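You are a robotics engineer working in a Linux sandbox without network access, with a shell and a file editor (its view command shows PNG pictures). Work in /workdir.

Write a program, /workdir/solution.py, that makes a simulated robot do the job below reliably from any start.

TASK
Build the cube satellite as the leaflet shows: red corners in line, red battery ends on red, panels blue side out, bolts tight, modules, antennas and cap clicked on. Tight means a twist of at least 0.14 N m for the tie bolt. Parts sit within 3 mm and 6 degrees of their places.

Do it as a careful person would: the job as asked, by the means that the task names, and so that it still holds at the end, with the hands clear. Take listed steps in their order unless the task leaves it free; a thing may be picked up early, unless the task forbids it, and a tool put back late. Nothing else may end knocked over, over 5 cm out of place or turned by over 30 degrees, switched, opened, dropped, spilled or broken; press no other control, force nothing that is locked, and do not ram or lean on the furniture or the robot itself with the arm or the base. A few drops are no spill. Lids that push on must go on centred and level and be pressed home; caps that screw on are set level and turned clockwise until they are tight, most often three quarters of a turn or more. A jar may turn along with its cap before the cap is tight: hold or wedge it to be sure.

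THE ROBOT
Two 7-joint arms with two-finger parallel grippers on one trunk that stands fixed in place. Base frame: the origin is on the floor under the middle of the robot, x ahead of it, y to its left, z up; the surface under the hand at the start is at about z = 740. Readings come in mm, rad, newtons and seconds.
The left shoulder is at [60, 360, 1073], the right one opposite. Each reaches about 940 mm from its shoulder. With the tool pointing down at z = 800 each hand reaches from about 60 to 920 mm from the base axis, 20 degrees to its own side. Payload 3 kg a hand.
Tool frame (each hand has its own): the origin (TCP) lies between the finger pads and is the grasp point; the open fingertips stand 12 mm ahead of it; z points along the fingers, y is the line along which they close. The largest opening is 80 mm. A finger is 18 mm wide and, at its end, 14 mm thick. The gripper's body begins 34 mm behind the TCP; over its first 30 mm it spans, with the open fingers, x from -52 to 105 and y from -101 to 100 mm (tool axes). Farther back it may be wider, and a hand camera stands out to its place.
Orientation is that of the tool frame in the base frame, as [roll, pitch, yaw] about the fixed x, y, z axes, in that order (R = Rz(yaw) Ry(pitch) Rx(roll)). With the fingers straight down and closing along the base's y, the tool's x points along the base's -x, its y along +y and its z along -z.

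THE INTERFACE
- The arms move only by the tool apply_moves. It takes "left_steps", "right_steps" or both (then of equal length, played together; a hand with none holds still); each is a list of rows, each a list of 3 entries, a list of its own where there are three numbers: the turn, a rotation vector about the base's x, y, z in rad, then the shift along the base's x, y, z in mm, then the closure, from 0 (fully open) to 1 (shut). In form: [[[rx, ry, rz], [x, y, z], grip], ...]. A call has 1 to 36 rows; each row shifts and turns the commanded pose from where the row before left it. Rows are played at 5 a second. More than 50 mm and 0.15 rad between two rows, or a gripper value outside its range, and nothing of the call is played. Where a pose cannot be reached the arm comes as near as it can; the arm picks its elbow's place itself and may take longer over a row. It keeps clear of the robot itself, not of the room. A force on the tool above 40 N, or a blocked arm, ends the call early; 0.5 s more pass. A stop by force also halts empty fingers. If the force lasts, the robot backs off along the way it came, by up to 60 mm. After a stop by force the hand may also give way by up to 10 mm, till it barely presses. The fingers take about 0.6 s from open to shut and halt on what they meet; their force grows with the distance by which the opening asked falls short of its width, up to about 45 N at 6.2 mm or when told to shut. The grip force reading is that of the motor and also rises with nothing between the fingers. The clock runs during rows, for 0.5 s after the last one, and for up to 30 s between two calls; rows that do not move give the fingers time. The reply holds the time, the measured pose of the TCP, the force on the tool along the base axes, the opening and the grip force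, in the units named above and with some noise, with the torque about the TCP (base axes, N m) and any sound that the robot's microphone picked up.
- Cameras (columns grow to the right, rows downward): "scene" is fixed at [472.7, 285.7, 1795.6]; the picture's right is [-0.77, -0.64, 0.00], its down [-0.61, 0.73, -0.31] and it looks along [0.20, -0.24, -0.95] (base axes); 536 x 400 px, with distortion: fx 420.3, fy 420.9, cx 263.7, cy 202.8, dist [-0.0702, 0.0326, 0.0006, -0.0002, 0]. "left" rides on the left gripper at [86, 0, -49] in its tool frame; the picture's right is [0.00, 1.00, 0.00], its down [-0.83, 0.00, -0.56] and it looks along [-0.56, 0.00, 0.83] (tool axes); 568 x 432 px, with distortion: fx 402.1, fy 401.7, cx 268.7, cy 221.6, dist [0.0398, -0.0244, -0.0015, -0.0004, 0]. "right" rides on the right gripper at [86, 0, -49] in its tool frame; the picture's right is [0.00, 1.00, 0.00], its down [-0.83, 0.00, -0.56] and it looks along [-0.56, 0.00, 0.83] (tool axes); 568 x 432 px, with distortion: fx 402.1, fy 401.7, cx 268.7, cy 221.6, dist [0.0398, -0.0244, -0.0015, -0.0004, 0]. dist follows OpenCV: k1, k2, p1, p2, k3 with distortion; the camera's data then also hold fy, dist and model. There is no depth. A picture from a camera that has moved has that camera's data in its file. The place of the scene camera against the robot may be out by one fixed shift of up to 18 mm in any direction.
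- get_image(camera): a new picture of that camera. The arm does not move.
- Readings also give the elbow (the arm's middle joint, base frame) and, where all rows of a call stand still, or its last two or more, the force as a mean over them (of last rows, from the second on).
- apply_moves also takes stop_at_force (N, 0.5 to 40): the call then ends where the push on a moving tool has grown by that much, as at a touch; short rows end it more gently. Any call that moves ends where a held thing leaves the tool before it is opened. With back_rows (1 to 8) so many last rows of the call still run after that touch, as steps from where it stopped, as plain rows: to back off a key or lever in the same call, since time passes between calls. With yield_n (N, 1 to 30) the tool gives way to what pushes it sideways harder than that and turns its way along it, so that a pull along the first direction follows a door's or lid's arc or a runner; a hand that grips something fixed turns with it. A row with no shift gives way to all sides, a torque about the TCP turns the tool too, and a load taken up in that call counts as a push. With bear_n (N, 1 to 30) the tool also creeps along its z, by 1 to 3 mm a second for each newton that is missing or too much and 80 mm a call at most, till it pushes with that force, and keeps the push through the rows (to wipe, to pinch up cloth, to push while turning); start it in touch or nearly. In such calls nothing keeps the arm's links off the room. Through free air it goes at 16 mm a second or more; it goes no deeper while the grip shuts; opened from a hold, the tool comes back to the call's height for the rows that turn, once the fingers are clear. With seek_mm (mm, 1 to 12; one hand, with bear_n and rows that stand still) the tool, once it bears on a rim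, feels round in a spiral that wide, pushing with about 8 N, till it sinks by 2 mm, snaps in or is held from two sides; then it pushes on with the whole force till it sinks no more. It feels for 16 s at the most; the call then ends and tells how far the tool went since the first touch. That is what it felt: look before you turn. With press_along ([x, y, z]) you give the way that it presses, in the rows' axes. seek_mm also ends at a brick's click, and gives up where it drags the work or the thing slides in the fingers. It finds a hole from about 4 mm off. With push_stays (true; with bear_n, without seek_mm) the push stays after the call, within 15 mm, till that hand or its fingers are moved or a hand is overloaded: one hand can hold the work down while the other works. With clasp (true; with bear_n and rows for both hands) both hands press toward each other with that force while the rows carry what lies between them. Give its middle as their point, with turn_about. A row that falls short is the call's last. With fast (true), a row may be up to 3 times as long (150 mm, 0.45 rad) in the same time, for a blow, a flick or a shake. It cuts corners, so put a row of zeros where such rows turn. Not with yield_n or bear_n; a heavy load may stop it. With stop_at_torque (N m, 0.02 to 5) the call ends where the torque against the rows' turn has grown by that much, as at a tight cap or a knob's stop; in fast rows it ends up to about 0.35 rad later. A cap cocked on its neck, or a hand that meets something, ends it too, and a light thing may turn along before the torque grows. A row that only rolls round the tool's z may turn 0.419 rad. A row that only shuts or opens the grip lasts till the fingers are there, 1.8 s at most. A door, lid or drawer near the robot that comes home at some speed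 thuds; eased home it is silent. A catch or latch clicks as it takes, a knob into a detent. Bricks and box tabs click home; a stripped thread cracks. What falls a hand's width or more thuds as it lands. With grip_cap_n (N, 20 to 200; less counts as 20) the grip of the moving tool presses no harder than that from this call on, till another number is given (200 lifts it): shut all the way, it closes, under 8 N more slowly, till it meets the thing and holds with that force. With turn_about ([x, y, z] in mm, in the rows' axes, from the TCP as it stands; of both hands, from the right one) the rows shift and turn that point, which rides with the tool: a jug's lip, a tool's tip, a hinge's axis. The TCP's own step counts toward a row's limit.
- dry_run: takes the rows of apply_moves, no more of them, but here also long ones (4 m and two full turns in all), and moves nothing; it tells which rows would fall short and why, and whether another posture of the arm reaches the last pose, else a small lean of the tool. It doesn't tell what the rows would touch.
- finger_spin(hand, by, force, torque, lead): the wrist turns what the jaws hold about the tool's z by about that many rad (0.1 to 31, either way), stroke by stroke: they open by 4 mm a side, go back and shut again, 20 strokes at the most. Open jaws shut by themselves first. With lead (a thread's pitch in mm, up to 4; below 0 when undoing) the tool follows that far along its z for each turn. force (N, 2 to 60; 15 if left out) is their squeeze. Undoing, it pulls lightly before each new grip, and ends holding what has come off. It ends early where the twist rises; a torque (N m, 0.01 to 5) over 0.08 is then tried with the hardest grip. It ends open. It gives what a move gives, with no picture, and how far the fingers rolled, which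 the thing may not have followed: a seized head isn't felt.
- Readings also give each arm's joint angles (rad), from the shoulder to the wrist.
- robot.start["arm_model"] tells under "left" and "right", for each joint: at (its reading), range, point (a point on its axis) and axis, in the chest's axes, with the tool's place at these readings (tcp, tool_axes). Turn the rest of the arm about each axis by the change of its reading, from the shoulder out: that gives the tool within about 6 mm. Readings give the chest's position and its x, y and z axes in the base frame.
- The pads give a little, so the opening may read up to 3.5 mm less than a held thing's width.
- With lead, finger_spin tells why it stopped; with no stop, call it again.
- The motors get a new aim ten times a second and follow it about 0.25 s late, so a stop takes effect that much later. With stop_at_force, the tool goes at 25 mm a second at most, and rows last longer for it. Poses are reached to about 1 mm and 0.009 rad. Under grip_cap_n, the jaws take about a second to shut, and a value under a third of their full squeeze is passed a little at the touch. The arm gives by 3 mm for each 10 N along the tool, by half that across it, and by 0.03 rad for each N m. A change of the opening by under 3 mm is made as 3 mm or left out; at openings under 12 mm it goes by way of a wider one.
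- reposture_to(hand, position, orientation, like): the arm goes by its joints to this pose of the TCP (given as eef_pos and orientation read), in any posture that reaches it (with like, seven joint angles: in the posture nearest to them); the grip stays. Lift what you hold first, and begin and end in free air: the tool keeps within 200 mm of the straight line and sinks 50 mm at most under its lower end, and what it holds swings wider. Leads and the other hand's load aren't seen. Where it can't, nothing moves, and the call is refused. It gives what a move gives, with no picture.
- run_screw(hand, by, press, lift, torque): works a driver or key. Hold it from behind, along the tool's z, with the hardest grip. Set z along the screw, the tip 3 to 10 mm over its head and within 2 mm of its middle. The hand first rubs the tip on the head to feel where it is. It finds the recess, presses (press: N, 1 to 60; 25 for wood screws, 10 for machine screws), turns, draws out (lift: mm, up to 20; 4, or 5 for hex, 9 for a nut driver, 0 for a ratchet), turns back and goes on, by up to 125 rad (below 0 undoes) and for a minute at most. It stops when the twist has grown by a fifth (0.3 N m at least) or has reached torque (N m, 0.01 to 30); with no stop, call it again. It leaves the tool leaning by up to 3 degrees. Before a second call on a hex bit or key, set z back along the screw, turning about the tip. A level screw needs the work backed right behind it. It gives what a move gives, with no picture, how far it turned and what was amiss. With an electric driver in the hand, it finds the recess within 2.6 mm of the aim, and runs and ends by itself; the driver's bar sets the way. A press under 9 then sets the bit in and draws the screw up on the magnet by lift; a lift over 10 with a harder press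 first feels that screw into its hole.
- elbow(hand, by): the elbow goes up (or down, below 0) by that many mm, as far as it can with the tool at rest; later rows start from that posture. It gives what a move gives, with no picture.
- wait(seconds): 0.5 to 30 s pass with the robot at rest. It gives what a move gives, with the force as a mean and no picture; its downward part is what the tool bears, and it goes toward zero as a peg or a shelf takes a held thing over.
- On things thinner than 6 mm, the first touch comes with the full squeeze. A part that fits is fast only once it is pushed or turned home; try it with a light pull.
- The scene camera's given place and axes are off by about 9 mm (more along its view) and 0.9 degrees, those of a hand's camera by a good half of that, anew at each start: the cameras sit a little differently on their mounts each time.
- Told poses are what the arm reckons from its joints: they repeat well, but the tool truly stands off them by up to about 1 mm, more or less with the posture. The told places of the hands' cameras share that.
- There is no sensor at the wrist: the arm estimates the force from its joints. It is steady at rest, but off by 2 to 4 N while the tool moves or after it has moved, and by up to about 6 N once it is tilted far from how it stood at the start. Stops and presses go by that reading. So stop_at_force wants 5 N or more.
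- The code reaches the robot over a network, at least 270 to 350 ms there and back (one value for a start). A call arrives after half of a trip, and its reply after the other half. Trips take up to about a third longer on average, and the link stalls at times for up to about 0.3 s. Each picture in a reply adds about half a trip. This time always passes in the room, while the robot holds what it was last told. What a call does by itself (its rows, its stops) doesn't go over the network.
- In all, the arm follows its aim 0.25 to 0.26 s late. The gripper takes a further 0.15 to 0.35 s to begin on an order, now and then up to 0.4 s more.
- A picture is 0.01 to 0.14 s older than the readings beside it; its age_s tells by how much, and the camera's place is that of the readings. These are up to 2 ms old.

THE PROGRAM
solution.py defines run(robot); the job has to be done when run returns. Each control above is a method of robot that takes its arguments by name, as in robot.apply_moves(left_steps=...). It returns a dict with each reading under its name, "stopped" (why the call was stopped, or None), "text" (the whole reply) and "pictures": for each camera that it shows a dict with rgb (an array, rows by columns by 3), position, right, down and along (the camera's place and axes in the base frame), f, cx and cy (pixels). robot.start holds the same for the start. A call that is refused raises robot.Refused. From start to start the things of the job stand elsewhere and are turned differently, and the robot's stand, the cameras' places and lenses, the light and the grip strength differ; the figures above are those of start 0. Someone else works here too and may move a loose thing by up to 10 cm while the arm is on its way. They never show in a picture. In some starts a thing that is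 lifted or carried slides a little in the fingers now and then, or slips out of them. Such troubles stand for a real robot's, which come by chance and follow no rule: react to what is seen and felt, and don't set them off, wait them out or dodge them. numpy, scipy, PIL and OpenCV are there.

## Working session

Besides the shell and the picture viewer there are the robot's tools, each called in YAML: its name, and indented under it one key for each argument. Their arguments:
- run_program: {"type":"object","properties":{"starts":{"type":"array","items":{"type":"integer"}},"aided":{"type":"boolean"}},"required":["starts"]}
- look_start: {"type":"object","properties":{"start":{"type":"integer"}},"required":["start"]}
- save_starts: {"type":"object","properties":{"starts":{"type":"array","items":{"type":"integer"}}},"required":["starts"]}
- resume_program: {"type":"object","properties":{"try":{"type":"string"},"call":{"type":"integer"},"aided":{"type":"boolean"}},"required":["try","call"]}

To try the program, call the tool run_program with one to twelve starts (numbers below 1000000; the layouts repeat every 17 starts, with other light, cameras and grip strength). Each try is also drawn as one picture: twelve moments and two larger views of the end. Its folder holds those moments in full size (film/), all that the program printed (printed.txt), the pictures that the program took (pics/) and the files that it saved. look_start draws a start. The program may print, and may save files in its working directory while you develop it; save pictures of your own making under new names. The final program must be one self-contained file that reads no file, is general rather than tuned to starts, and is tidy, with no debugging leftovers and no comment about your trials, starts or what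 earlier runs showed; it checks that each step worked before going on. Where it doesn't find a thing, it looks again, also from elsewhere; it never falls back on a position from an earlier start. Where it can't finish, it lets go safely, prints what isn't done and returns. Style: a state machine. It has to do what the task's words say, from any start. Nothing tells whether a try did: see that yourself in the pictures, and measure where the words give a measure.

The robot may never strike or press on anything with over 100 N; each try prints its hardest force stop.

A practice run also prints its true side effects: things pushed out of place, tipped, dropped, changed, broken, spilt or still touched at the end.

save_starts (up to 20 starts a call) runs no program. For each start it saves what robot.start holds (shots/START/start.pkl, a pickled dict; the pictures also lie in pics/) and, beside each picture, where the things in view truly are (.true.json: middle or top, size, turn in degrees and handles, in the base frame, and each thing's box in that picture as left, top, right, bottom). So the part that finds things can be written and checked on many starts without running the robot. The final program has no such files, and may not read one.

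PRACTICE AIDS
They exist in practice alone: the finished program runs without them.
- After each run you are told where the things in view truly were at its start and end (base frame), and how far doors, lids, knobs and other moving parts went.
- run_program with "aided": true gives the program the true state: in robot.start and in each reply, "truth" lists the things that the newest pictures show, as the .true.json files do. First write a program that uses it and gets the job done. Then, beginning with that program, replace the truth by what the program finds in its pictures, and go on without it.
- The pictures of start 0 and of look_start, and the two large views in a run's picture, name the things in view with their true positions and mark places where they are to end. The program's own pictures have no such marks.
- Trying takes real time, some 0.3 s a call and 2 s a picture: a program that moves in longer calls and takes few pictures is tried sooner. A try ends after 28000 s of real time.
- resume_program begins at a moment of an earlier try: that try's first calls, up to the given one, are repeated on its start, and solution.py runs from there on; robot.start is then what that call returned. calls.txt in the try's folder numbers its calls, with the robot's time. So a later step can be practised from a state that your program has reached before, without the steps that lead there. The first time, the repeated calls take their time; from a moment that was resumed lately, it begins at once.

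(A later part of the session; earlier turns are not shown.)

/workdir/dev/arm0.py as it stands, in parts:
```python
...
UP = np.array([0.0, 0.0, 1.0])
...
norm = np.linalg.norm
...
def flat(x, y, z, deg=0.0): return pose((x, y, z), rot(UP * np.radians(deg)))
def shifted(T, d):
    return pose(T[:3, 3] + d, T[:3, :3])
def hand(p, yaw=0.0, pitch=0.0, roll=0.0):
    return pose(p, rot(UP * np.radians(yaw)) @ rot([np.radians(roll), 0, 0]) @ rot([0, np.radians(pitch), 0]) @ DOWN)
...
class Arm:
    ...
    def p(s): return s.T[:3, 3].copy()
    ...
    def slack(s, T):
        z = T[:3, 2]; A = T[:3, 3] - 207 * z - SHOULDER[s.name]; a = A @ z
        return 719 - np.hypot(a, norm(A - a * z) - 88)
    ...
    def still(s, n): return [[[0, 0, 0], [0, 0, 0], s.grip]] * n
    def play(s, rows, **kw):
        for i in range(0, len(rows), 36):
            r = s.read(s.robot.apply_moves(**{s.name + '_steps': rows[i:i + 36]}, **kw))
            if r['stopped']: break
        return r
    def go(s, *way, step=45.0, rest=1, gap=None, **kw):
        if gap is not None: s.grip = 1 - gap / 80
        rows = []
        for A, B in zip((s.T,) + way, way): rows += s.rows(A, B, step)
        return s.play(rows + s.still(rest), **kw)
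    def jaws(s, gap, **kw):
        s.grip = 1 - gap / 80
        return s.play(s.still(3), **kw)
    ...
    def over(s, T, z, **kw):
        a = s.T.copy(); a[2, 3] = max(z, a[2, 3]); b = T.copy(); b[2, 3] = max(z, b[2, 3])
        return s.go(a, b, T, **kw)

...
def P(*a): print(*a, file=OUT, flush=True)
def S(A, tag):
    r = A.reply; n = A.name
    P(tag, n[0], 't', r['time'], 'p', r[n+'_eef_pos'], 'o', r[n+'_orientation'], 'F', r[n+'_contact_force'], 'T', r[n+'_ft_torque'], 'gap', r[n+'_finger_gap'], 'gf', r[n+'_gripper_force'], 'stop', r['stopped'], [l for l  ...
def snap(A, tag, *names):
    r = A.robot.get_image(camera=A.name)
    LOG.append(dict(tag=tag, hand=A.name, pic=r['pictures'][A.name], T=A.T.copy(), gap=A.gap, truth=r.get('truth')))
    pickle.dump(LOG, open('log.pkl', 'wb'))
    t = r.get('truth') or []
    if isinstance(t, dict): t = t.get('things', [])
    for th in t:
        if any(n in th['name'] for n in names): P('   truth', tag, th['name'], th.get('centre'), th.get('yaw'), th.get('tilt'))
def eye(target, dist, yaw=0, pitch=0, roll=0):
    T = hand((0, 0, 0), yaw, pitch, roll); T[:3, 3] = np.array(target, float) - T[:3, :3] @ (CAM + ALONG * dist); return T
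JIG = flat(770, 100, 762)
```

```bash
cd /workdir; cat > dev/x4.py <<'E'
def things(r):
    t = r.get('truth') or []
    return t.get('things', []) if isinstance(t, dict) else t
def find(r, name, near):
    l = [t for t in things(r) if name in t['name']]
    return min(l, key=lambda t: norm(np.subtract(t['centre'], near))) if l else None
def cycle(A, name, c, G, lift, side, gap, n, ev):
    t = find(A.reply, name, c)
    if t is None or norm(np.subtract(t['centre'], c)) > 8: P('missing', name, t); return 0
    home = flat(*t['centre'])
    A.over(shifted(home @ G, UP * 30), 900, gap=gap)
    for trial in range(n):
        t = find(A.reply, name, c)
        if norm(np.subtract(t['centre'], home[:3, 3])) > 5: P('not home', name, trial, t); return trial
        A.go(flat(*t['centre'][:2], home[2, 3]) @ G, step=15); A.jaws(0); t0 = A.reply['time']; T0 = A.T
        rel = lambda t: np.r_[A.T[:3, :3].T @ (t['centre'] - A.p), t['tilt']]
        r0 = last = rel(find(A.reply, name, c))
        if trial == 0: P(name, 'gap', A.gap)
        for i, way in enumerate(([shifted(T0, UP * lift)], [shifted(T0, UP * lift + side), shifted(T0, UP * lift)], [shifted(T0, UP * (lift - 15))], [T0])):
            if i == 3:
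                t = find(A.reply, name, A.p); d = (home[:3, 3] - t['centre']) * (1, 1, 0)
                r = A.go(*way, step=8, stop_at_force=8)
            else: r = A.go(*way, step=25)
            t = find(r, name, A.T[:3, :3] @ r0[:3] + A.p)
            if abs(rel(t) - last).max() > 2.5 or r['stopped'] and i < 3:
                P(name, trial, i, 't %.1f since %.1f' % (r['time'], r['time'] - t0), rel(t) - last, A.gap, A.p, t['centre'], t['tilt'], (r['stopped'] or '')[:50]); last = rel(t)
                ev.append(name[:3] + ('X%d' if A.gap < 0.5 else 's%d') % trial)
            if A.gap < 0.5: break
        if A.gap > 0.5 and A.p[2] > T0[2, 3] + 5:
            P(name, trial, 'blocked at', A.p[2] - T0[2, 3]); A.play(A.still(4), bear_n=6, seek_mm=4); S(A, 'seek'); A.go(T0, step=8, stop_at_force=8)
        A.jaws(gap); A.go(shifted(A.T, UP * 25))
    return n
def run(robot):
    A = Arm(robot, 'right'); ev = []; n = []
    A.go(eye((740, -220, 790), 330, 0, 15), gap=30)
    robot.get_image(camera=A.name); A.play(A.still(1))
    n.append(cycle(A, 'panel', (820, -216, 785), hand((0, 0, 38), 90), 50, np.array([0, -60, 0]), 14, 12, ev))
    n.append(cycle(A, 'bolt', (730, -182, 800), hand((0, 0, 54), 0), 60, np.array([-60, 0, 0]), 34, 12, ev))
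    n.append(cycle(A, 'antenna', (730, -285, 783), hand((0, 0, 22), 0), 40, np.array([-60, 0, 0]), 16, 12, ev))
    print('events', *ev, n)
E
cat dev/arm0.py dev/x4.py > solution.py
```

```text
(no output)
```

run_program:
  starts: [0,1,2,4]
  aided: true

```text
start 0: the program ran to its end; ended at 415 s after 209 calls; force stops 0; side effects: none; picture: runs/014_start0/film.png
truly, at the start (base frame, mm): yellow battery deck middle [623.0, 272.0, 757.0], turned -95.0 degrees; green computer deck middle [648.0, 419.0, 757.0], turned -77.0 degrees; blue radio deck middle [795.0, 279.0, 757.0], turned -98.0 degrees; top plate middle [797.0, 415.0, 751.0], turned -91.0 degrees; battery cell middle [609.0, -70.0, 755.0], turned -90.0 degrees; battery cell middle [651.0, -70.0, 755.0], turned -90.0 degrees; solar panel middle [820.0, -124.0, 785.0], turned -90.0 degrees; solar panel middle [820.0, -216.0, 785.0], turned -90.0 degrees; solar panel middle [868.0, -124.0, 785.0], turned -90.0 degrees; solar panel middle [870.0, -216.0, 785.0], turned -90.0 degrees; orange plug in module middle [688.0, -165.0, 750.0], turned -87.0 degrees; purple plug in module middle [618.0, -215.0, 750.0], turned -113.0 degrees; tie bolt middle [730.0, -50.0, 800.0], turned -90.0 degrees; tie bolt middle [730.0, -94.0, 800.0], turned -90.0 degrees; tie bolt middle [730.0, -138.0, 800.0], turned -90.0 degrees; tie bolt middle [730.0, -182.0, 800.0], turned -90.0 degrees
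truly, at the end (base frame, mm): yellow battery deck middle [623.0, 272.0, 757.0], turned -95.0 degrees; green computer deck middle [648.0, 419.0, 757.0], turned -77.0 degrees; blue radio deck middle [795.0, 279.0, 757.0], turned -98.0 degrees; top plate middle [797.0, 415.0, 751.0], turned -91.0 degrees; battery cell middle [609.0, -70.0, 755.0], turned -90.0 degrees; battery cell middle [651.0, -70.0, 755.0], turned -90.0 degrees; solar panel middle [820.0, -124.0, 785.0], turned -90.0 degrees; solar panel middle [822.0, -216.0, 785.0], turned -90.0 degrees; solar panel middle [868.0, -124.0, 785.0], turned -90.0 degrees; solar panel middle [870.0, -216.0, 785.0], turned -90.0 degrees; orange plug in module middle [688.0, -165.0, 750.0], turned -87.0 degrees; purple plug in module middle [618.0, -215.0, 750.0], turned -113.0 degrees; tie bolt middle [730.0, -50.0, 800.0], turned -90.0 degrees; tie bolt middle [730.0, -94.0, 800.0], turned -90.0 degrees; tie bolt middle [730.0, -138.0, 800.0], turned -90.0 degrees; tie bolt middle [729.0, -181.0, 800.0], turned -101.0 degrees
events pans8 [12, 12, 0]

start 1: the program ran to its end; ended at 381 s after 203 calls; force stops 0; side effects: none; picture: runs/014_start1/film.png
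truly, at the start (base frame, mm): yellow battery deck middle [636.0, 279.0, 757.0], turned -73.0 degrees; green computer deck middle [681.0, 480.0, 757.0], turned -121.0 degrees; blue radio deck middle [779.0, 287.0, 757.0], turned -112.0 degrees; top plate middle [837.0, 447.0, 751.0], turned -87.0 degrees; battery cell middle [609.0, -70.0, 755.0], turned -90.0 degrees; battery cell middle [651.0, -70.0, 755.0], turned -90.0 degrees; solar panel middle [820.0, -124.0, 785.0], turned -90.0 degrees; solar panel middle [820.0, -216.0, 785.0], turned -90.0 degrees; solar panel middle [868.0, -124.0, 785.0], turned -90.0 degrees; solar panel middle [870.0, -216.0, 785.0], turned -90.0 degrees; orange plug in module middle [663.0, -137.0, 750.0], turned -62.0 degrees; purple plug in module middle [643.0, -191.0, 750.0], turned -75.0 degrees; tie bolt middle [730.0, -50.0, 800.0], turned -90.0 degrees; tie bolt middle [730.0, -94.0, 800.0], turned -90.0 degrees; tie bolt middle [730.0, -138.0, 800.0], turned -90.0 degrees; tie bolt middle [730.0, -182.0, 800.0], turned -90.0 degrees
truly, at the end (base frame, mm): yellow battery deck middle [636.0, 279.0, 757.0], turned -73.0 degrees; green computer deck middle [681.0, 480.0, 757.0], turned -121.0 degrees; blue radio deck middle [779.0, 287.0, 757.0], turned -112.0 degrees; top plate middle [837.0, 447.0, 751.0], turned -87.0 degrees; battery cell middle [609.0, -70.0, 755.0], turned -90.0 degrees; battery cell middle [651.0, -70.0, 755.0], turned -90.0 degrees; solar panel middle [820.0, -124.0, 785.0], turned -90.0 degrees; solar panel middle [819.0, -216.0, 785.0], turned -90.0 degrees; solar panel middle [868.0, -124.0, 785.0], turned -90.0 degrees; solar panel middle [870.0, -216.0, 785.0], turned -90.0 degrees;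 orange plug in module middle [663.0, -137.0, 750.0], turned -62.0 degrees; purple plug in module middle [643.0, -191.0, 750.0], turned -75.0 degrees; tie bolt middle [730.0, -50.0, 800.0], turned -90.0 degrees; tie bolt middle [730.0, -94.0, 800.0], turned -90.0 degrees; tie bolt middle [731.0, -138.0, 800.0], turned -90.0 degrees; tie bolt middle [729.0, -182.0, 800.0], turned -86.0 degrees
events panX8 bols11 [12, 12, 0]

start 2: the program ran to its end; ended at 353 s after 199 calls; force stops 0; side effects: none; picture: runs/014_start2/film.png
truly, at the start (base frame, mm): yellow battery deck middle [657.0, 238.0, 757.0], turned -68.0 degrees; green computer deck middle [641.0, 462.0, 757.0], turned -70.0 degrees; blue radio deck middle [835.0, 269.0, 757.0], turned -102.0 degrees; top plate middle [798.0, 426.0, 751.0], turned -73.0 degrees; battery cell middle [609.0, -70.0, 755.0], turned -90.0 degrees; battery cell middle [651.0, -70.0, 755.0], turned -90.0 degrees; solar panel middle [820.0, -124.0, 785.0], turned -90.0 degrees; solar panel middle [820.0, -216.0, 785.0], turned -90.0 degrees; solar panel middle [868.0, -124.0, 785.0], turned -90.0 degrees; solar panel middle [870.0, -216.0, 785.0], turned -90.0 degrees; orange plug in module middle [666.0, -190.0, 750.0], turned -108.0 degrees; purple plug in module middle [568.0, -153.0, 750.0], turned -85.0 degrees; tie bolt middle [730.0, -50.0, 800.0], turned -90.0 degrees; tie bolt middle [730.0, -94.0, 800.0], turned -90.0 degrees; tie bolt middle [730.0, -138.0, 800.0], turned -90.0 degrees; tie bolt middle [730.0, -182.0, 800.0], turned -90.0 degrees
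truly, at the end (base frame, mm): yellow battery deck middle [657.0, 238.0, 757.0], turned -68.0 degrees; green computer deck middle [641.0, 462.0, 757.0], turned -70.0 degrees; blue radio deck middle [835.0, 269.0, 757.0], turned -102.0 degrees; top plate middle [798.0, 426.0, 751.0], turned -73.0 degrees; battery cell middle [609.0, -70.0, 755.0], turned -90.0 degrees; battery cell middle [651.0, -70.0, 755.0], turned -90.0 degrees; solar panel middle [820.0, -124.0, 785.0], turned -90.0 degrees; solar panel middle [820.0, -217.0, 785.0], turned -90.0 degrees; solar panel middle [868.0, -124.0, 785.0], turned -90.0 degrees; solar panel middle [870.0, -216.0, 785.0], turned -90.0 degrees; orange plug in module middle [666.0, -190.0, 750.0], turned -108.0 degrees; purple plug in module middle [568.0, -153.0, 750.0], turned -85.0 degrees; tie bolt middle [730.0, -50.0, 800.0], turned -90.0 degrees; tie bolt middle [730.0, -94.0, 800.0], turned -90.0 degrees; tie bolt middle [730.0, -137.0, 800.0], turned -90.0 degrees; tie bolt middle [730.0, -180.0, 800.0], turned -103.0 degrees
events pans9 [12, 12, 0]

start 4: the program ran to its end; ended at 387 s after 205 calls; force stops 0; side effects: none; picture: runs/014_start4/film.png
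truly, at the start (base frame, mm): yellow battery deck middle [618.0, 199.0, 757.0], turned -93.0 degrees; green computer deck middle [642.0, 414.0, 757.0], turned -129.0 degrees; blue radio deck middle [822.0, 287.0, 757.0], turned -108.0 degrees; top plate middle [797.0, 463.0, 751.0], turned -102.0 degrees; battery cell middle [609.0, -70.0, 755.0], turned -90.0 degrees; battery cell middle [651.0, -70.0, 755.0], turned -90.0 degrees; solar panel middle [820.0, -124.0, 785.0], turned -90.0 degrees; solar panel middle [820.0, -216.0, 785.0], turned -90.0 degrees; solar panel middle [868.0, -124.0, 785.0], turned -90.0 degrees; solar panel middle [870.0, -216.0, 785.0], turned -90.0 degrees; orange plug in module middle [644.0, -181.0, 750.0], turned -102.0 degrees; purple plug in module middle [577.0, -258.0, 750.0], turned -77.0 degrees; tie bolt middle [730.0, -50.0, 800.0], turned -90.0 degrees; tie bolt middle [730.0, -94.0, 800.0], turned -90.0 degrees; tie bolt middle [730.0, -138.0, 800.0], turned -90.0 degrees; tie bolt middle [730.0, -182.0, 800.0], turned -90.0 degrees
truly, at the end (base frame, mm): yellow battery deck middle [618.0, 199.0, 757.0], turned -93.0 degrees; green computer deck middle [642.0, 414.0, 757.0], turned -129.0 degrees; blue radio deck middle [822.0, 287.0, 757.0], turned -108.0 degrees; top plate middle [797.0, 463.0, 751.0], turned -102.0 degrees; battery cell middle [609.0, -70.0, 755.0], turned -90.0 degrees; battery cell middle [651.0, -70.0, 755.0], turned -90.0 degrees; solar panel middle [820.0, -124.0, 785.0], turned -90.0 degrees; solar panel middle [822.0, -217.0, 785.0], turned -90.0 degrees; solar panel middle [868.0, -124.0, 785.0], turned -90.0 degrees; solar panel middle [870.0, -216.0, 785.0], turned -90.0 degrees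; orange plug in module middle [644.0, -181.0, 750.0], turned -102.0 degrees; purple plug in module middle [577.0, -258.0, 750.0], turned -77.0 degrees; tie bolt middle [730.0, -50.0, 800.0], turned -90.0 degrees; tie bolt middle [730.0, -94.0, 800.0], turned -90.0 degrees; tie bolt middle [730.0, -138.0, 800.0], turned -90.0 degrees; tie bolt middle [729.0, -182.0, 800.0], turned -94.0 degrees
events bols8 [12, 12, 0]
```

```bash
cd /workdir; for d in runs/014_*; do echo $d; grep -v '^shut' $d/out.txt | cut -c1-420; done
```

```text
runs/014_start0
panel gap 1.7
panel 2 blocked at 16.0
seek r t 51.0 p [820.7, -215.7, 823.1] o [-3.136, 0.0, -1.574] F [-0.4, -1.3, 1.9] T [0.11, 0.0, 0.11] gap 1.4 gf 45.6 stop stopped in row 4 (right hand): it sank and bears again, or is held from two sides; the commanded pose is now the measured one ['the right tool went since the first touch: [1.2, 0.3, -15.9]', 'stopped in row 4 (right hand): it sank and bears again, or is held from two sides; the commanded pose is
panel 3 blocked at 15.200000000000045
seek r t 84.7 p [817.8, -214.9, 822.5] o [-3.127, -0.005, -1.576] F [2.5, -8.5, 9.4] T [0.25, -0.35, 0.03] gap 1.7 gf 45.2 stop None ['the right tool went since the first touch: [-3.0, 1.3, -0.2]']
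panel 6 blocked at 15.899999999999977
seek r t 131.6 p [820.7, -216.2, 822.8] o [-3.138, 0.004, -1.575] F [1.3, -2.1, 3.0] T [0.4, 0.27, 0.03] gap 1.7 gf 45.3 stop stopped in row 4 (right hand): it sank and bears again, or is held from two sides; the commanded pose is now the measured one ['the right tool went since the first touch: [1.6, -0.2, -16.0]', 'stopped in row 4 (right hand): it sank and bears again, or is held from two sides; the commanded pose
panel 8 1 t 156.4 since 3.6 [ 1.17 -0.07  6.9   0.  ] 1.4 [ 822.2 -216.   873.6] [822.0, -217.0, 829.0] 1 
panel 8 blocked at 22.799999999999955
seek r t 178.1 p [824.2, -215.6, 829.4] o [3.14, 0.0, -1.572] F [-2.6, -2.4, 8.8] T [0.69, 0.15, 0.13] gap 1.4 gf 45.6 stop None ['the right tool went since the first touch: [1.3, 0.7, -0.3]']
panel 9 blocked at 16.0
seek r t 199.4 p [820.6, -216.7, 822.7] o [-3.133, 0.002, -1.572] F [-2.0, -1.7, 2.8] T [0.31, -0.06, 0.12] gap 1.7 gf 45.4 stop stopped in row 4 (right hand): it sank and bears again, or is held from two sides; the commanded pose is now the measured one ['the right tool went since the first touch: [-2.1, -1.2, -16.0]', 'stopped in row 4 (right hand): it sank and bears again, or is held from two sides; the commanded 
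panel 10 blocked at 16.300000000000068
seek r t 220.2 p [820.7, -216.7, 822.9] o [-3.135, -0.006, -1.566] F [0.5, -1.5, 3.1] T [0.28, 0.1, -0.18] gap 1.7 gf 44.7 stop stopped in row 4 (right hand): it sank and bears again, or is held from two sides; the commanded pose is now the measured one ['the right tool went since the first touch: [-2.2, -0.7, -16.0]', 'stopped in row 4 (right hand): it sank and bears again, or is held from two sides; the commanded p
bolt gap 19.0
missing antenna None
runs/014_start1
panel gap 1.5
panel 3 blocked at 16.0
seek r t 67.1 p [820.1, -216.4, 822.9] o [-3.129, 0.004, -1.578] F [-0.5, 1.8, 1.4] T [-0.02, -0.1, -0.01] gap 1.5 gf 33.9 stop stopped in row 4 (right hand): it sank and bears again, or is held from two sides; the commanded pose is now the measured one ['the right tool went since the first touch: [-2.1, 0.1, -15.8]', 'stopped in row 4 (right hand): it sank and bears again, or is held from two sides; the commanded po
panel 8 3 t 136.1 since 7.1 [ 0.15  1.15 16.89 -1.  ] 0.0 [ 821.4 -216.4  838.8] [821.0, -216.0, 785.0] 0 stopped in row 4 (right hand): the held thing left
panel 10 blocked at 16.100000000000023
seek r t 169.6 p [820.9, -216.1, 823.3] o [-3.138, 0.001, -1.572] F [0.7, 0.0, -0.2] T [0.18, -0.07, 0.07] gap 1.5 gf 34.1 stop stopped in row 4 (right hand): it sank and bears again, or is held from two sides; the commanded pose is now the measured one ['the right tool went since the first touch: [-1.9, -0.1, -16.0]', 'stopped in row 4 (right hand): it sank and bears again, or is held from two sides; the commanded p
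bolt gap 18.9
bolt 11 0 t 352.4 since 1.6 [ 0.28 -0.09  6.   -1.  ] 18.5 [ 729.  -181.3  913.8] [729.0, -181.0, 854.0] 1 
bolt 11 blocked at 5.900000000000091
seek r t 376.3 p [729.8, -183.3, 857.1] o [3.135, 0.002, -3.138] F [4.1, 6.5, 4.9] T [-0.01, -0.05, 0.09] gap 18.5 gf 33.7 stop None ['the right tool went since the first touch: [-0.3, -2.2, -2.4]']
missing antenna None
runs/014_start2
panel gap 1.7
panel 9 3 t 135.7 since 7.0 [-0.51  0.08  5.2   1.  ] 1.4 [ 821.8 -216.6  827.3] [821.0, -216.0, 785.0] 1 stopped in row 6 (right hand): the force on the to
panel 9 blocked at 5.199999999999932
seek r t 153.1 p [817.0, -217.0, 826.3] o [-3.135, 0.002, -1.564] F [3.0, 1.3, 5.8] T [-0.22, 0.01, -0.29] gap 1.7 gf 31.5 stop None ['the right tool went since the first touch: [-5.1, -0.3, -0.9]']
bolt gap 19.0
missing antenna None
runs/014_start4
panel gap 1.7
panel 1 blocked at 16.100000000000023
seek r t 37.4 p [820.2, -217.7, 823.0] o [-3.129, -0.002, -1.571] F [0.7, -1.6, 1.6] T [0.08, 0.16, -0.01] gap 1.7 gf 35.4 stop stopped in row 4 (right hand): it sank and bears again, or is held from two sides; the commanded pose is now the measured one ['the right tool went since the first touch: [0.6, 0.6, -15.9]', 'stopped in row 4 (right hand): it sank and bears again, or is held from two sides; the commanded pos
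panel 9 blocked at 15.899999999999977
seek r t 153.8 p [821.0, -216.5, 823.4] o [-3.14, 0.0, -1.573] F [-0.6, 2.9, 0.9] T [-0.42, 0.2, 0.12] gap 1.7 gf 35.7 stop stopped in row 4 (right hand): it sank and bears again, or is held from two sides; the commanded pose is now the measured one ['the right tool went since the first touch: [-2.3, -0.2, -16.0]', 'stopped in row 4 (right hand): it sank and bears again, or is held from two sides; the commanded pose 
panel 10 blocked at 15.899999999999977
seek r t 174.8 p [820.2, -216.9, 822.7] o [-3.121, 0.001, -1.573] F [-2.2, -0.9, 2.5] T [-0.06, -0.11, -0.05] gap 1.7 gf 35.3 stop stopped in row 4 (right hand): it sank and bears again, or is held from two sides; the commanded pose is now the measured one ['the right tool went since the first touch: [-2.2, 0.1, -16.0]', 'stopped in row 4 (right hand): it sank and bears again, or is held from two sides; the commanded
bolt gap 19.1
bolt 8 0 t 315.6 since 1.7 [ 0.71 -1.29  5.8  -1.  ] 18.6 [ 729.1 -181.9  914.1] [728.0, -183.0, 854.0] 1 
bolt 8 blocked at 5.800000000000068
seek r t 339.3 p [729.6, -177.9, 858.2] o [3.14, 0.007, 3.131] F [0.7, 1.0, 5.8] T [-0.14, 0.2, -0.02] gap 18.6 gf 34.6 stop None ['the right tool went since the first touch: [0.1, 3.5, -1.8]']
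missing antenna None
```

```bash
cd /workdir; cat > dev/x4.py <<'E'
def things(r):
    t = r.get('truth') or []
    return t.get('things', []) if isinstance(t, dict) else t
def find(r, name, near):
    l = [t for t in things(r) if name in t['name']]
    return min(l, key=lambda t: norm(np.subtract(t['centre'], near))) if l else None
def cycle(A, name, c, G, home, gap, shut, n, ev, roll=False):
    for trial in range(n):
        t = find(A.reply, name, c)
        if t is None or t['centre'][2] < 700 or (t['tilt'] > 5 and not roll): P('give up', name, trial, t); return trial
        yaw = (t['yaw'] + 180) % 180 - 90 if 'cap' not in name else 0
        Y = flat(*t['centre'], yaw)
        A.over(shifted(Y @ G, UP * 30), 800 if trial else 900, gap=gap)
        t2 = find(A.reply, name, c)
        if norm(np.subtract(t2['centre'], t['centre'])) > 3: P('MOVED', trial, t['centre'], t2['centre']); continue
        A.go(Y @ G, step=15); A.jaws(shut); t0 = A.reply['time']; T0 = A.T
        rel = lambda t: np.r_[A.T[:3, :3].T @ (t['centre'] - A.p), t['tilt']]
        r0 = last = rel(find(A.reply, name, A.p))
        if trial == 0: P(name, 'gap', A.gap, A.reply[A.name + '_gripper_force'])
        H = flat(*home) @ G; out = False
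        for i, way in enumerate(([shifted(T0, UP * 15)], [shifted(T0, UP * 30)], [shifted(T0, UP * 75)], [shifted(H, (20, 50, 75)), shifted(H, UP * 75)], [shifted(H, UP * 10)], [H])):
            r = A.go(*way, step=25, **(dict(stop_at_force=8) if i == 5 else {}))
            t = find(r, name, A.T[:3, :3] @ r0[:3] + A.p)
            if abs(rel(t) - last).max() > 2.5 or r['stopped'] and i < 5:
                out = 'left the tool' in (r['stopped'] or '') or norm((rel(t) - r0)[:3]) > 14
                if out: A.go(shifted(A.T, UP * 10), rest=6); t = find(A.reply, name, A.p)
                P(name, trial, i, 't %.1f since %.1f' % (r['time'], r['time'] - t0), rel(t) - last, A.gap, A.reply[A.name + '_gripper_force'], A.p, t['centre'], t['yaw'], t['tilt'], (r['stopped'] or '')[:50]); last = rel(t)
                ev.append(name[:3] + ('X%d' if out else 's%d') % trial)
            if out: break
        A.jaws(gap); c = A.p
    return n
def run(robot):
    A = Arm(robot, 'right'); ev = []; n = []
    A.go(eye((650, -250, 750), 330, 0, 15), gap=50)
    robot.get_image(camera=A.name); A.play(A.still(1))
    n.append(cycle(A, 'purple', (620, -216, 750), hand((0, 0, 5), 0, -15), (620, -300, 750), 50, 28.5, 14, ev))
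    A.go(shifted(A.T, UP * 100))
    n.append(cycle(A, 'cap', (660, -300, 750), hand((0, 0, 6), 0, -15), (640, -420, 748), 50, 27, 12, ev))
    print('events', *ev, n)
E
cat dev/arm0.py dev/x4.py > solution.py
```

```text
(no output)
```

run_program:
  starts: [0,1,2,4]
  aided: true

```text
start 0: the program ran to its end; ended at 239 s after 144 calls; force stops 0; side effects: none; picture: runs/015_start0/film.png
truly, at the start (base frame, mm): yellow battery deck middle [623.0, 272.0, 757.0], turned -95.0 degrees; green computer deck middle [648.0, 419.0, 757.0], turned -77.0 degrees; blue radio deck middle [795.0, 279.0, 757.0], turned -98.0 degrees; top plate middle [797.0, 415.0, 751.0], turned -91.0 degrees; battery cell middle [609.0, -70.0, 755.0], turned -90.0 degrees; battery cell middle [651.0, -70.0, 755.0], turned -90.0 degrees; solar panel middle [820.0, -124.0, 785.0], turned -90.0 degrees; solar panel middle [820.0, -216.0, 785.0], turned -90.0 degrees; solar panel middle [868.0, -124.0, 785.0], turned -90.0 degrees; solar panel middle [870.0, -216.0, 785.0], turned -90.0 degrees; orange plug in module middle [688.0, -165.0, 750.0], turned -87.0 degrees; purple plug in module middle [618.0, -215.0, 750.0], turned -113.0 degrees; tie bolt middle [730.0, -50.0, 800.0], turned -90.0 degrees; tie bolt middle [730.0, -94.0, 800.0], turned -90.0 degrees; tie bolt middle [730.0, -138.0, 800.0], turned -90.0 degrees; tie bolt middle [730.0, -182.0, 800.0], turned -90.0 degrees
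truly, at the end (base frame, mm): yellow battery deck middle [623.0, 272.0, 757.0], turned -95.0 degrees; green computer deck middle [648.0, 419.0, 757.0], turned -77.0 degrees; blue radio deck middle [795.0, 279.0, 757.0], turned -98.0 degrees; top plate middle [797.0, 415.0, 751.0], turned -91.0 degrees; battery cell middle [609.0, -70.0, 755.0], turned -90.0 degrees; battery cell middle [651.0, -70.0, 755.0], turned -90.0 degrees; solar panel middle [820.0, -124.0, 785.0], turned -90.0 degrees; solar panel middle [820.0, -216.0, 785.0], turned -90.0 degrees; solar panel middle [868.0, -124.0, 785.0], turned -90.0 degrees; solar panel middle [870.0, -216.0, 785.0], turned -90.0 degrees; orange plug in module middle [688.0, -165.0, 750.0], turned -87.0 degrees; purple plug in module middle [620.0, -300.0, 750.0], turned -90.0 degrees; tie bolt middle [730.0, -50.0, 800.0], turned -90.0 degrees; tie bolt middle [730.0, -94.0, 800.0], turned -90.0 degrees; tie bolt middle [730.0, -138.0, 800.0], turned -90.0 degrees; tie bolt middle [730.0, -182.0, 800.0], turned -90.0 degrees
events [14, 0]

start 1: the program ran to its end; ended at 88 s after 53 calls; force stops 0; side effects: cs crystal on the floor; picture: runs/015_start1/film.png
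truly, at the start (base frame, mm): yellow battery deck middle [636.0, 279.0, 757.0], turned -73.0 degrees; green computer deck middle [681.0, 480.0, 757.0], turned -121.0 degrees; blue radio deck middle [779.0, 287.0, 757.0], turned -112.0 degrees; top plate middle [837.0, 447.0, 751.0], turned -87.0 degrees; battery cell middle [609.0, -70.0, 755.0], turned -90.0 degrees; battery cell middle [651.0, -70.0, 755.0], turned -90.0 degrees; solar panel middle [820.0, -124.0, 785.0], turned -90.0 degrees; solar panel middle [820.0, -216.0, 785.0], turned -90.0 degrees; solar panel middle [868.0, -124.0, 785.0], turned -90.0 degrees; solar panel middle [870.0, -216.0, 785.0], turned -90.0 degrees; orange plug in module middle [663.0, -137.0, 750.0], turned -62.0 degrees; purple plug in module middle [643.0, -191.0, 750.0], turned -75.0 degrees; tie bolt middle [730.0, -50.0, 800.0], turned -90.0 degrees; tie bolt middle [730.0, -94.0, 800.0], turned -90.0 degrees; tie bolt middle [730.0, -138.0, 800.0], turned -90.0 degrees; tie bolt middle [730.0, -182.0, 800.0], turned -90.0 degrees
truly, at the end (base frame, mm): yellow battery deck middle [636.0, 279.0, 757.0], turned -73.0 degrees; green computer deck middle [681.0, 480.0, 757.0], turned -121.0 degrees; blue radio deck middle [779.0, 287.0, 757.0], turned -112.0 degrees; top plate middle [837.0, 447.0, 751.0], turned -87.0 degrees; battery cell middle [609.0, -70.0, 755.0], turned -90.0 degrees; battery cell middle [651.0, -70.0, 755.0], turned -90.0 degrees; solar panel middle [820.0, -124.0, 785.0], turned -90.0 degrees; solar panel middle [820.0, -216.0, 785.0], turned -90.0 degrees; solar panel middle [868.0, -124.0, 785.0], turned -90.0 degrees; solar panel middle [870.0, -216.0, 785.0], turned -90.0 degrees;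 orange plug in module middle [663.0, -137.0, 750.0], turned -62.0 degrees; tie bolt middle [730.0, -50.0, 800.0], turned -90.0 degrees; tie bolt middle [730.0, -138.0, 800.0], turned -90.0 degrees; tie bolt middle [730.0, -182.0, 800.0], turned -90.0 degrees; whip antenna middle [730.0, -245.0, 783.0], turned -90.0 degrees; whip antenna middle [730.0, -285.0, 783.0], turned -90.0 degrees
events purX4 [5, 0]

start 2: the program ran to its end; ended at 83 s after 53 calls; force stops 1, the hardest at 40 N; side effects: none; picture: runs/015_start2/film.png
truly, at the start (base frame, mm): yellow battery deck middle [657.0, 238.0, 757.0], turned -68.0 degrees; green computer deck middle [641.0, 462.0, 757.0], turned -70.0 degrees; blue radio deck middle [835.0, 269.0, 757.0], turned -102.0 degrees; top plate middle [798.0, 426.0, 751.0], turned -73.0 degrees; battery cell middle [609.0, -70.0, 755.0], turned -90.0 degrees; battery cell middle [651.0, -70.0, 755.0], turned -90.0 degrees; solar panel middle [820.0, -124.0, 785.0], turned -90.0 degrees; solar panel middle [820.0, -216.0, 785.0], turned -90.0 degrees; solar panel middle [868.0, -124.0, 785.0], turned -90.0 degrees; solar panel middle [870.0, -216.0, 785.0], turned -90.0 degrees; orange plug in module middle [666.0, -190.0, 750.0], turned -108.0 degrees; purple plug in module middle [568.0, -153.0, 750.0], turned -85.0 degrees; tie bolt middle [730.0, -50.0, 800.0], turned -90.0 degrees; tie bolt middle [730.0, -94.0, 800.0], turned -90.0 degrees; tie bolt middle [730.0, -138.0, 800.0], turned -90.0 degrees; tie bolt middle [730.0, -182.0, 800.0], turned -90.0 degrees
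truly, at the end (base frame, mm): yellow battery deck middle [657.0, 238.0, 757.0], turned -68.0 degrees; green computer deck middle [641.0, 462.0, 757.0], turned -70.0 degrees; blue radio deck middle [835.0, 269.0, 757.0], turned -102.0 degrees; top plate middle [798.0, 426.0, 751.0], turned -73.0 degrees; battery cell middle [609.0, -70.0, 755.0], turned -90.0 degrees; battery cell middle [651.0, -70.0, 755.0], turned -90.0 degrees; solar panel middle [820.0, -124.0, 785.0], turned -90.0 degrees; solar panel middle [820.0, -216.0, 785.0], turned -90.0 degrees; solar panel middle [868.0, -124.0, 785.0], turned -90.0 degrees; solar panel middle [870.0, -216.0, 785.0], turned -90.0 degrees; orange plug in module middle [666.0, -190.0, 750.0], turned -108.0 degrees; purple plug in module middle [597.0, -238.0, 750.0], turned 86.0 degrees; tie bolt middle [730.0, -50.0, 800.0], turned -90.0 degrees; tie bolt middle [730.0, -94.0, 800.0], turned -90.0 degrees; tie bolt middle [730.0, -138.0, 800.0], turned -90.0 degrees; tie bolt middle [730.0, -182.0, 800.0], turned -90.0 degrees
events purX5 [6, 0]

start 4: the program ran to its end; ended at 234 s after 140 calls; force stops 8, the hardest at 40 N; side effects: none; picture: runs/015_start4/film.png
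truly, at the start (base frame, mm): yellow battery deck middle [618.0, 199.0, 757.0], turned -93.0 degrees; green computer deck middle [642.0, 414.0, 757.0], turned -129.0 degrees; blue radio deck middle [822.0, 287.0, 757.0], turned -108.0 degrees; top plate middle [797.0, 463.0, 751.0], turned -102.0 degrees; battery cell middle [609.0, -70.0, 755.0], turned -90.0 degrees; battery cell middle [651.0, -70.0, 755.0], turned -90.0 degrees; solar panel middle [820.0, -124.0, 785.0], turned -90.0 degrees; solar panel middle [820.0, -216.0, 785.0], turned -90.0 degrees; solar panel middle [868.0, -124.0, 785.0], turned -90.0 degrees; solar panel middle [870.0, -216.0, 785.0], turned -90.0 degrees; orange plug in module middle [644.0, -181.0, 750.0], turned -102.0 degrees; purple plug in module middle [577.0, -258.0, 750.0], turned -77.0 degrees; tie bolt middle [730.0, -50.0, 800.0], turned -90.0 degrees; tie bolt middle [730.0, -94.0, 800.0], turned -90.0 degrees; tie bolt middle [730.0, -138.0, 800.0], turned -90.0 degrees; tie bolt middle [730.0, -182.0, 800.0], turned -90.0 degrees
truly, at the end (base frame, mm): yellow battery deck middle [618.0, 199.0, 757.0], turned -93.0 degrees; green computer deck middle [642.0, 414.0, 757.0], turned -129.0 degrees; blue radio deck middle [822.0, 287.0, 757.0], turned -108.0 degrees; top plate middle [797.0, 463.0, 751.0], turned -102.0 degrees; battery cell middle [609.0, -70.0, 755.0], turned -90.0 degrees; battery cell middle [651.0, -70.0, 755.0], turned -90.0 degrees; solar panel middle [820.0, -124.0, 785.0], turned -90.0 degrees; solar panel middle [820.0, -216.0, 785.0], turned -90.0 degrees; solar panel middle [868.0, -124.0, 785.0], turned -90.0 degrees; solar panel middle [870.0, -216.0, 785.0], turned -90.0 degrees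; orange plug in module middle [644.0, -181.0, 750.0], turned -102.0 degrees; purple plug in module middle [620.0, -301.0, 750.0], turned -90.0 degrees; tie bolt middle [730.0, -50.0, 800.0], turned -90.0 degrees; tie bolt middle [730.0, -94.0, 800.0], turned -90.0 degrees; tie bolt middle [730.0, -138.0, 800.0], turned -90.0 degrees; tie bolt middle [730.0, -182.0, 800.0], turned -90.0 degrees
events purs0 purX1 purs3 purs4 purs4 [14, 0]
```

```bash
cd /workdir; for d in runs/015_*; do echo $d; grep -v '^shut' $d/out.txt | cut -c1-260; done
```

```text
runs/015_start0
purple gap 29.9 8.5
give up cap 0 None
runs/015_start1
purple gap 30.0 6.6
purple 4 3 t 82.4 since 6.3 [1035.5   -35.89  578.33   90.  ] 27.8 0.0 [ 619.7 -300.2  840.4] [-229.0, -342.0, 8.0] -86.0 90 stopped in row 7 (right hand): the held thing left
give up purple 5 {'name': 'purple plug in module', 'centre': [-229.0, -342.0, 8.0], 'size': [30.0, 16.0, 21.0], 'yaw': -86.0, 'tilt': 90, 'foot_top_z': [0.0, 16.0]}
give up cap 0 None
runs/015_start2
MOVED 0 [568.0, -153.0, 750.0] [598.0, -201.0, 750.0]
purple 5 2 t 77.6 since 4.0 [ 44.04  59.87  77.01 180.  ] 28.2 0.0 [ 619.8 -299.3  839.9] [597.0, -238.0, 750.0] 86.0 180 stopped in row 3 (right hand): the held thing left
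give up purple 6 {'name': 'purple plug in module', 'centre': [597.0, -238.0, 750.0], 'size': [30.0, 16.0, 21.0], 'yaw': 86.0, 'tilt': 180, 'foot_top_z': [740.0, 761.0]}
give up cap 0 None
runs/015_start4
purple gap 29.9 6.8
purple 0 4 t 17.4 since 7.8 [ 0.19 -0.82  0.36  0.  ] 29.9 6.5 [ 620.8 -300.1  771.6] [621.0, -301.0, 767.0] -90.0 0 stopped in row 4 (right hand): the force on the to
purple 1 0 t 26.2 since 1.2 [ 6.78  1.36 23.3   0.  ] 28.1 0.1 [ 623.5 -301.2  795.1] [621.0, -301.0, 750.0] -90.0 0 
purple 3 5 t 61.2 since 9.1 [-0.33 -0.12 -2.8   0.  ] 29.6 4.4 [ 621.3 -300.   771. ] [622.0, -301.0, 752.0] -90.0 0 stopped in row 1 (right hand): the force on the to
purple 4 2 t 73.2 since 3.9 [0.64 0.79 1.59 3.  ] 29.6 4.5 [ 620.9 -301.   847.7] [622.0, -301.0, 825.0] -91.0 3 
purple 4 4 t 77.1 since 7.8 [-0.32 -0.52 -2.07 -3.  ] 29.6 5.3 [ 621.  -300.2  770.6] [622.0, -301.0, 750.0] -90.0 0 
give up cap 0 None
```

View /workdir/runs/015_start4/film.png

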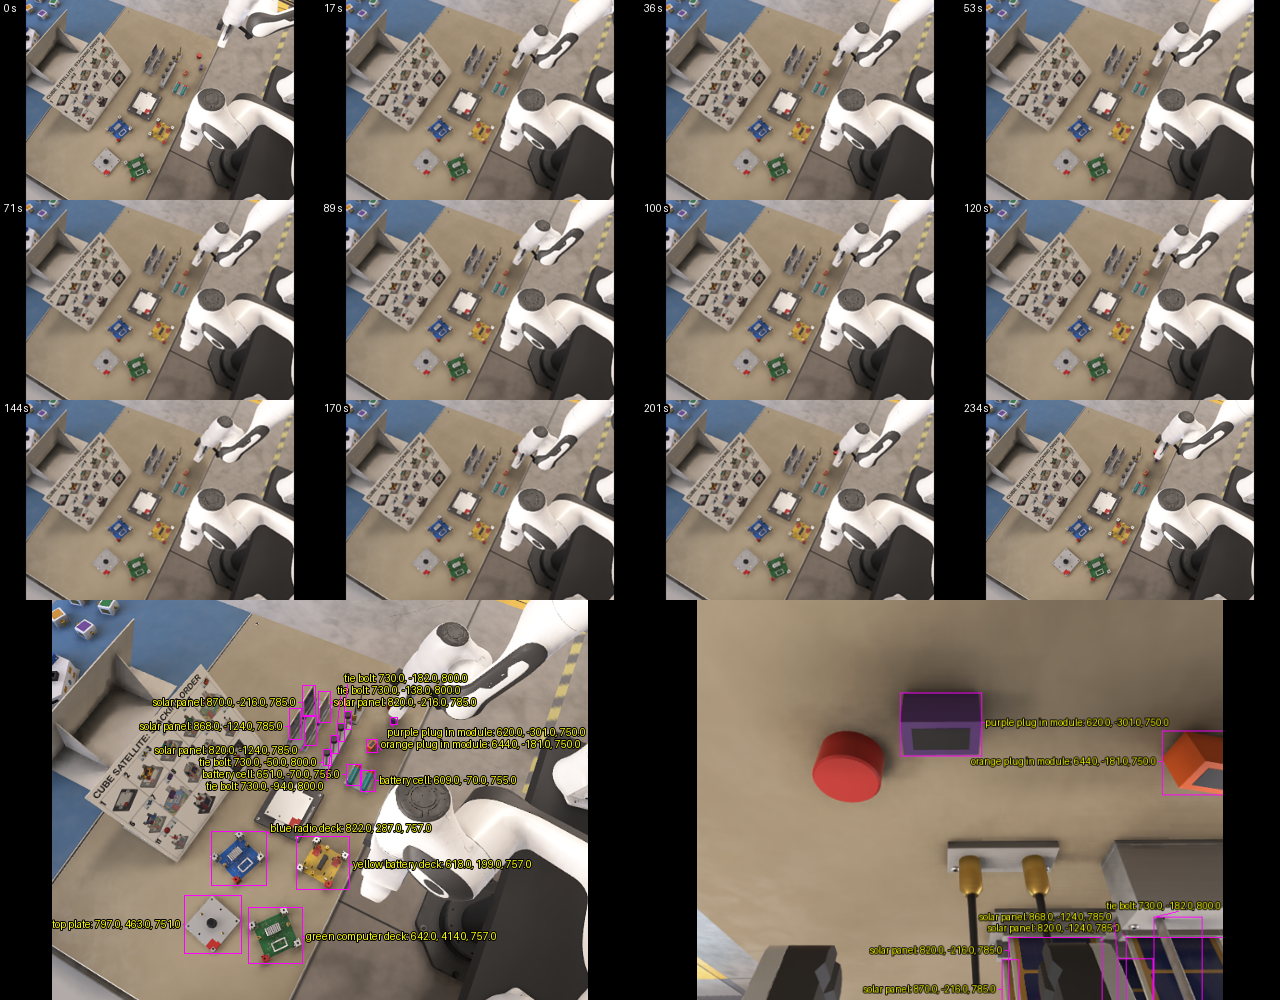

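```bash
cd /workdir; cat runs/015_start4/calls.txt | head -30; cat runs/015_start2/calls.txt | grep -i -B1 -A1 stop | head; grep -n -i "force" runs/013_start3/calls.txt | head
```

```text
1 1.5 s apply_moves
2 1.9 s get_image
3 3.1 s apply_moves
4 6.1 s apply_moves
5 7.8 s apply_moves
6 9.6 s apply_moves
7 10.8 s apply_moves
8 12.0 s apply_moves
9 13.5 s apply_moves
10 15.7 s apply_moves
11 17.4 s apply_moves
12 18.7 s apply_moves
13 20.6 s apply_moves
14 22.2 s apply_moves
15 23.6 s apply_moves
16 25.0 s apply_moves
17 26.2 s apply_moves
18 28.5 s apply_moves
19 30.1 s apply_moves
20 31.7 s apply_moves
21 33.0 s apply_moves
22 34.8 s apply_moves
23 36.1 s apply_moves
24 37.3 s apply_moves
25 38.7 s apply_moves
26 41.0 s apply_moves
27 42.6 s apply_moves
28 43.9 s apply_moves
29 46.6 s apply_moves
30 48.2 s apply_moves
```

```bash
cd /workdir; cat >> dev/arm0.py <<'E'
def things(r):
    t = r.get('truth') or []
    return t.get('things', []) if isinstance(t, dict) else t
def find(r, name, near=(0, 0, 0)):
    l = [t for t in things(r) if name in t['name']]
    return min(l, key=lambda t: norm(np.subtract(t['centre'], near))) if l else None
def where(A, name, near, yaw=0):
    A.over(eye(near, 220, yaw, 5), 900)
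    t = find(A.robot.get_image(camera=A.name), name, near)
    P('where', name, t['centre'], t['yaw'])
    return flat(*t['centre'][:2], 740, t['yaw'] + 90)
E
cat > dev/x5.py <<'E'
def deck(L, name, near, G, gap, z):
    Y = where(L, name, near)
    L.over(shifted(Y @ G, UP * 40), 880, gap=gap)
    L.go(Y @ G, step=15, stop_at_force=8); S(L, 'at')
    L.jaws(0); S(L, 'shut')
    L.go(shifted(L.T, UP * 70), step=20); snap(L, 'held ' + name, name)
    D = JIG @ flat(0, 0, z)
    L.over(shifted(D @ G, UP * 9), 800 + z + 10); S(L, 'over'); snap(L, 'over jig', name)
    L.go(shifted(D @ G, -UP * 3), step=2, stop_at_force=6); S(L, 'down')
    L.jaws(gap); L.go(shifted(L.T, UP * 80)); snap(L, name + ' placed', name)
    L.go(hand((600, 350, 950)))
def module(R, name, near, z, lean):
    M = where(R, name, near)
    G = hand((0, 0, 19), 0, -lean)
    R.over(shifted(M @ G, UP * 40), 880, gap=50); S(R, 'above')
    R.go(M @ G, step=15, stop_at_force=8); S(R, 'at')
    R.jaws(0); S(R, 'shut')
    R.go(shifted(R.T, UP * 60), step=20); S(R, 'lift'); snap(R, 'held', name)
    D = JIG @ flat(-26, 0, z + 2)
    P('slack', R.slack(D @ G))
    R.over(shifted(D @ G, UP * 12), 890); S(R, 'over'); snap(R, 'over socket', name)
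    R.go(shifted(D @ G, -UP * 6), step=2, stop_at_force=6); S(R, 'down'); snap(R, 'touch', name)
    R.play(R.still(4), bear_n=20, seek_mm=4, press_along=[0, 0, -1]); S(R, 'seek'); snap(R, 'pushed', name)
    R.jaws(42); R.go(shifted(R.T, UP * 60)); snap(R, 'left', name)
    R.go(hand((600, -200, 950)))
def run(robot):
    L = Arm(robot, 'left'); R = Arm(robot, 'right')
    deck(L, 'yellow', (619, 250, 750), hand((0, 0, 18), -90), 30, 0)
    deck(L, 'green', (643, 448, 750), hand((12, 0, 22), -90), 32, 28)
    module(R, 'orange', (654, -171, 750), 28, 15)
    deck(L, 'blue', (790, 290, 750), hand((12, 0, 22), 0, -15), 40, 56)
    module(R, 'purple', (598, -179, 750), 56, 22)
E
cat dev/arm0.py dev/x5.py > solution.py
```

```text
(no output)
```

run_program:
  starts: [3]
  aided: true

```text
start 3: the program ran to its end; ended at 152 s after 76 calls; force stops 0; side effects: none; picture: runs/016_start3/film.png
truly, at the start (base frame, mm): yellow battery deck middle [619.0, 250.0, 757.0], turned -80.0 degrees; green computer deck middle [643.0, 448.0, 757.0], turned -103.0 degrees; blue radio deck middle [807.0, 290.0, 757.0], turned -111.0 degrees; top plate middle [801.0, 467.0, 751.0], turned -106.0 degrees; battery cell middle [609.0, -70.0, 755.0], turned -90.0 degrees; battery cell middle [651.0, -69.0, 755.0], turned -92.0 degrees; solar panel middle [820.0, -124.0, 785.0], turned -90.0 degrees; solar panel middle [820.0, -216.0, 785.0], turned -90.0 degrees; solar panel middle [868.0, -124.0, 785.0], turned -90.0 degrees; solar panel middle [870.0, -216.0, 785.0], turned -90.0 degrees; orange plug in module middle [654.0, -171.0, 750.0], turned -62.0 degrees; purple plug in module middle [598.0, -179.0, 750.0], turned -87.0 degrees; tie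 bolt middle [730.0, -50.0, 800.0], turned -90.0 degrees; tie bolt middle [730.0, -94.0, 800.0], turned -90.0 degrees; tie bolt middle [730.0, -138.0, 800.0], turned -90.0 degrees; tie bolt middle [730.0, -182.0, 800.0], turned -90.0 degrees
truly, at the end (base frame, mm): yellow battery deck middle [770.0, 99.0, 779.0], turned -90.0 degrees; green computer deck middle [770.0, 99.0, 807.0], turned -89.0 degrees; blue radio deck middle [766.0, 96.0, 839.0], turned -87.0 degrees; battery cell middle [609.0, -70.0, 755.0], turned -90.0 degrees; battery cell middle [651.0, -69.0, 755.0], turned -92.0 degrees; solar panel middle [820.0, -124.0, 785.0], turned -90.0 degrees; solar panel middle [820.0, -216.0, 785.0], turned -90.0 degrees; solar panel middle [868.0, -124.0, 785.0], turned -90.0 degrees; solar panel middle [870.0, -216.0, 785.0], turned -90.0 degrees; tie bolt middle [730.0, -50.0, 800.0], turned -90.0 degrees; tie bolt middle [730.0, -94.0, 800.0], turned -90.0 degrees; tie bolt middle [730.0, -138.0, 800.0], turned -90.0 degrees; tie bolt middle [730.0, -182.0, 800.0], turned -90.0 degrees; whip antenna middle [730.0, -245.0, 783.0], turned -90.0 degrees; whip antenna middle [730.0, -285.0, 783.0], turned -90.0 degrees; lens cap middle [641.0, -314.0, 748.0], turned -97.0 degrees
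```

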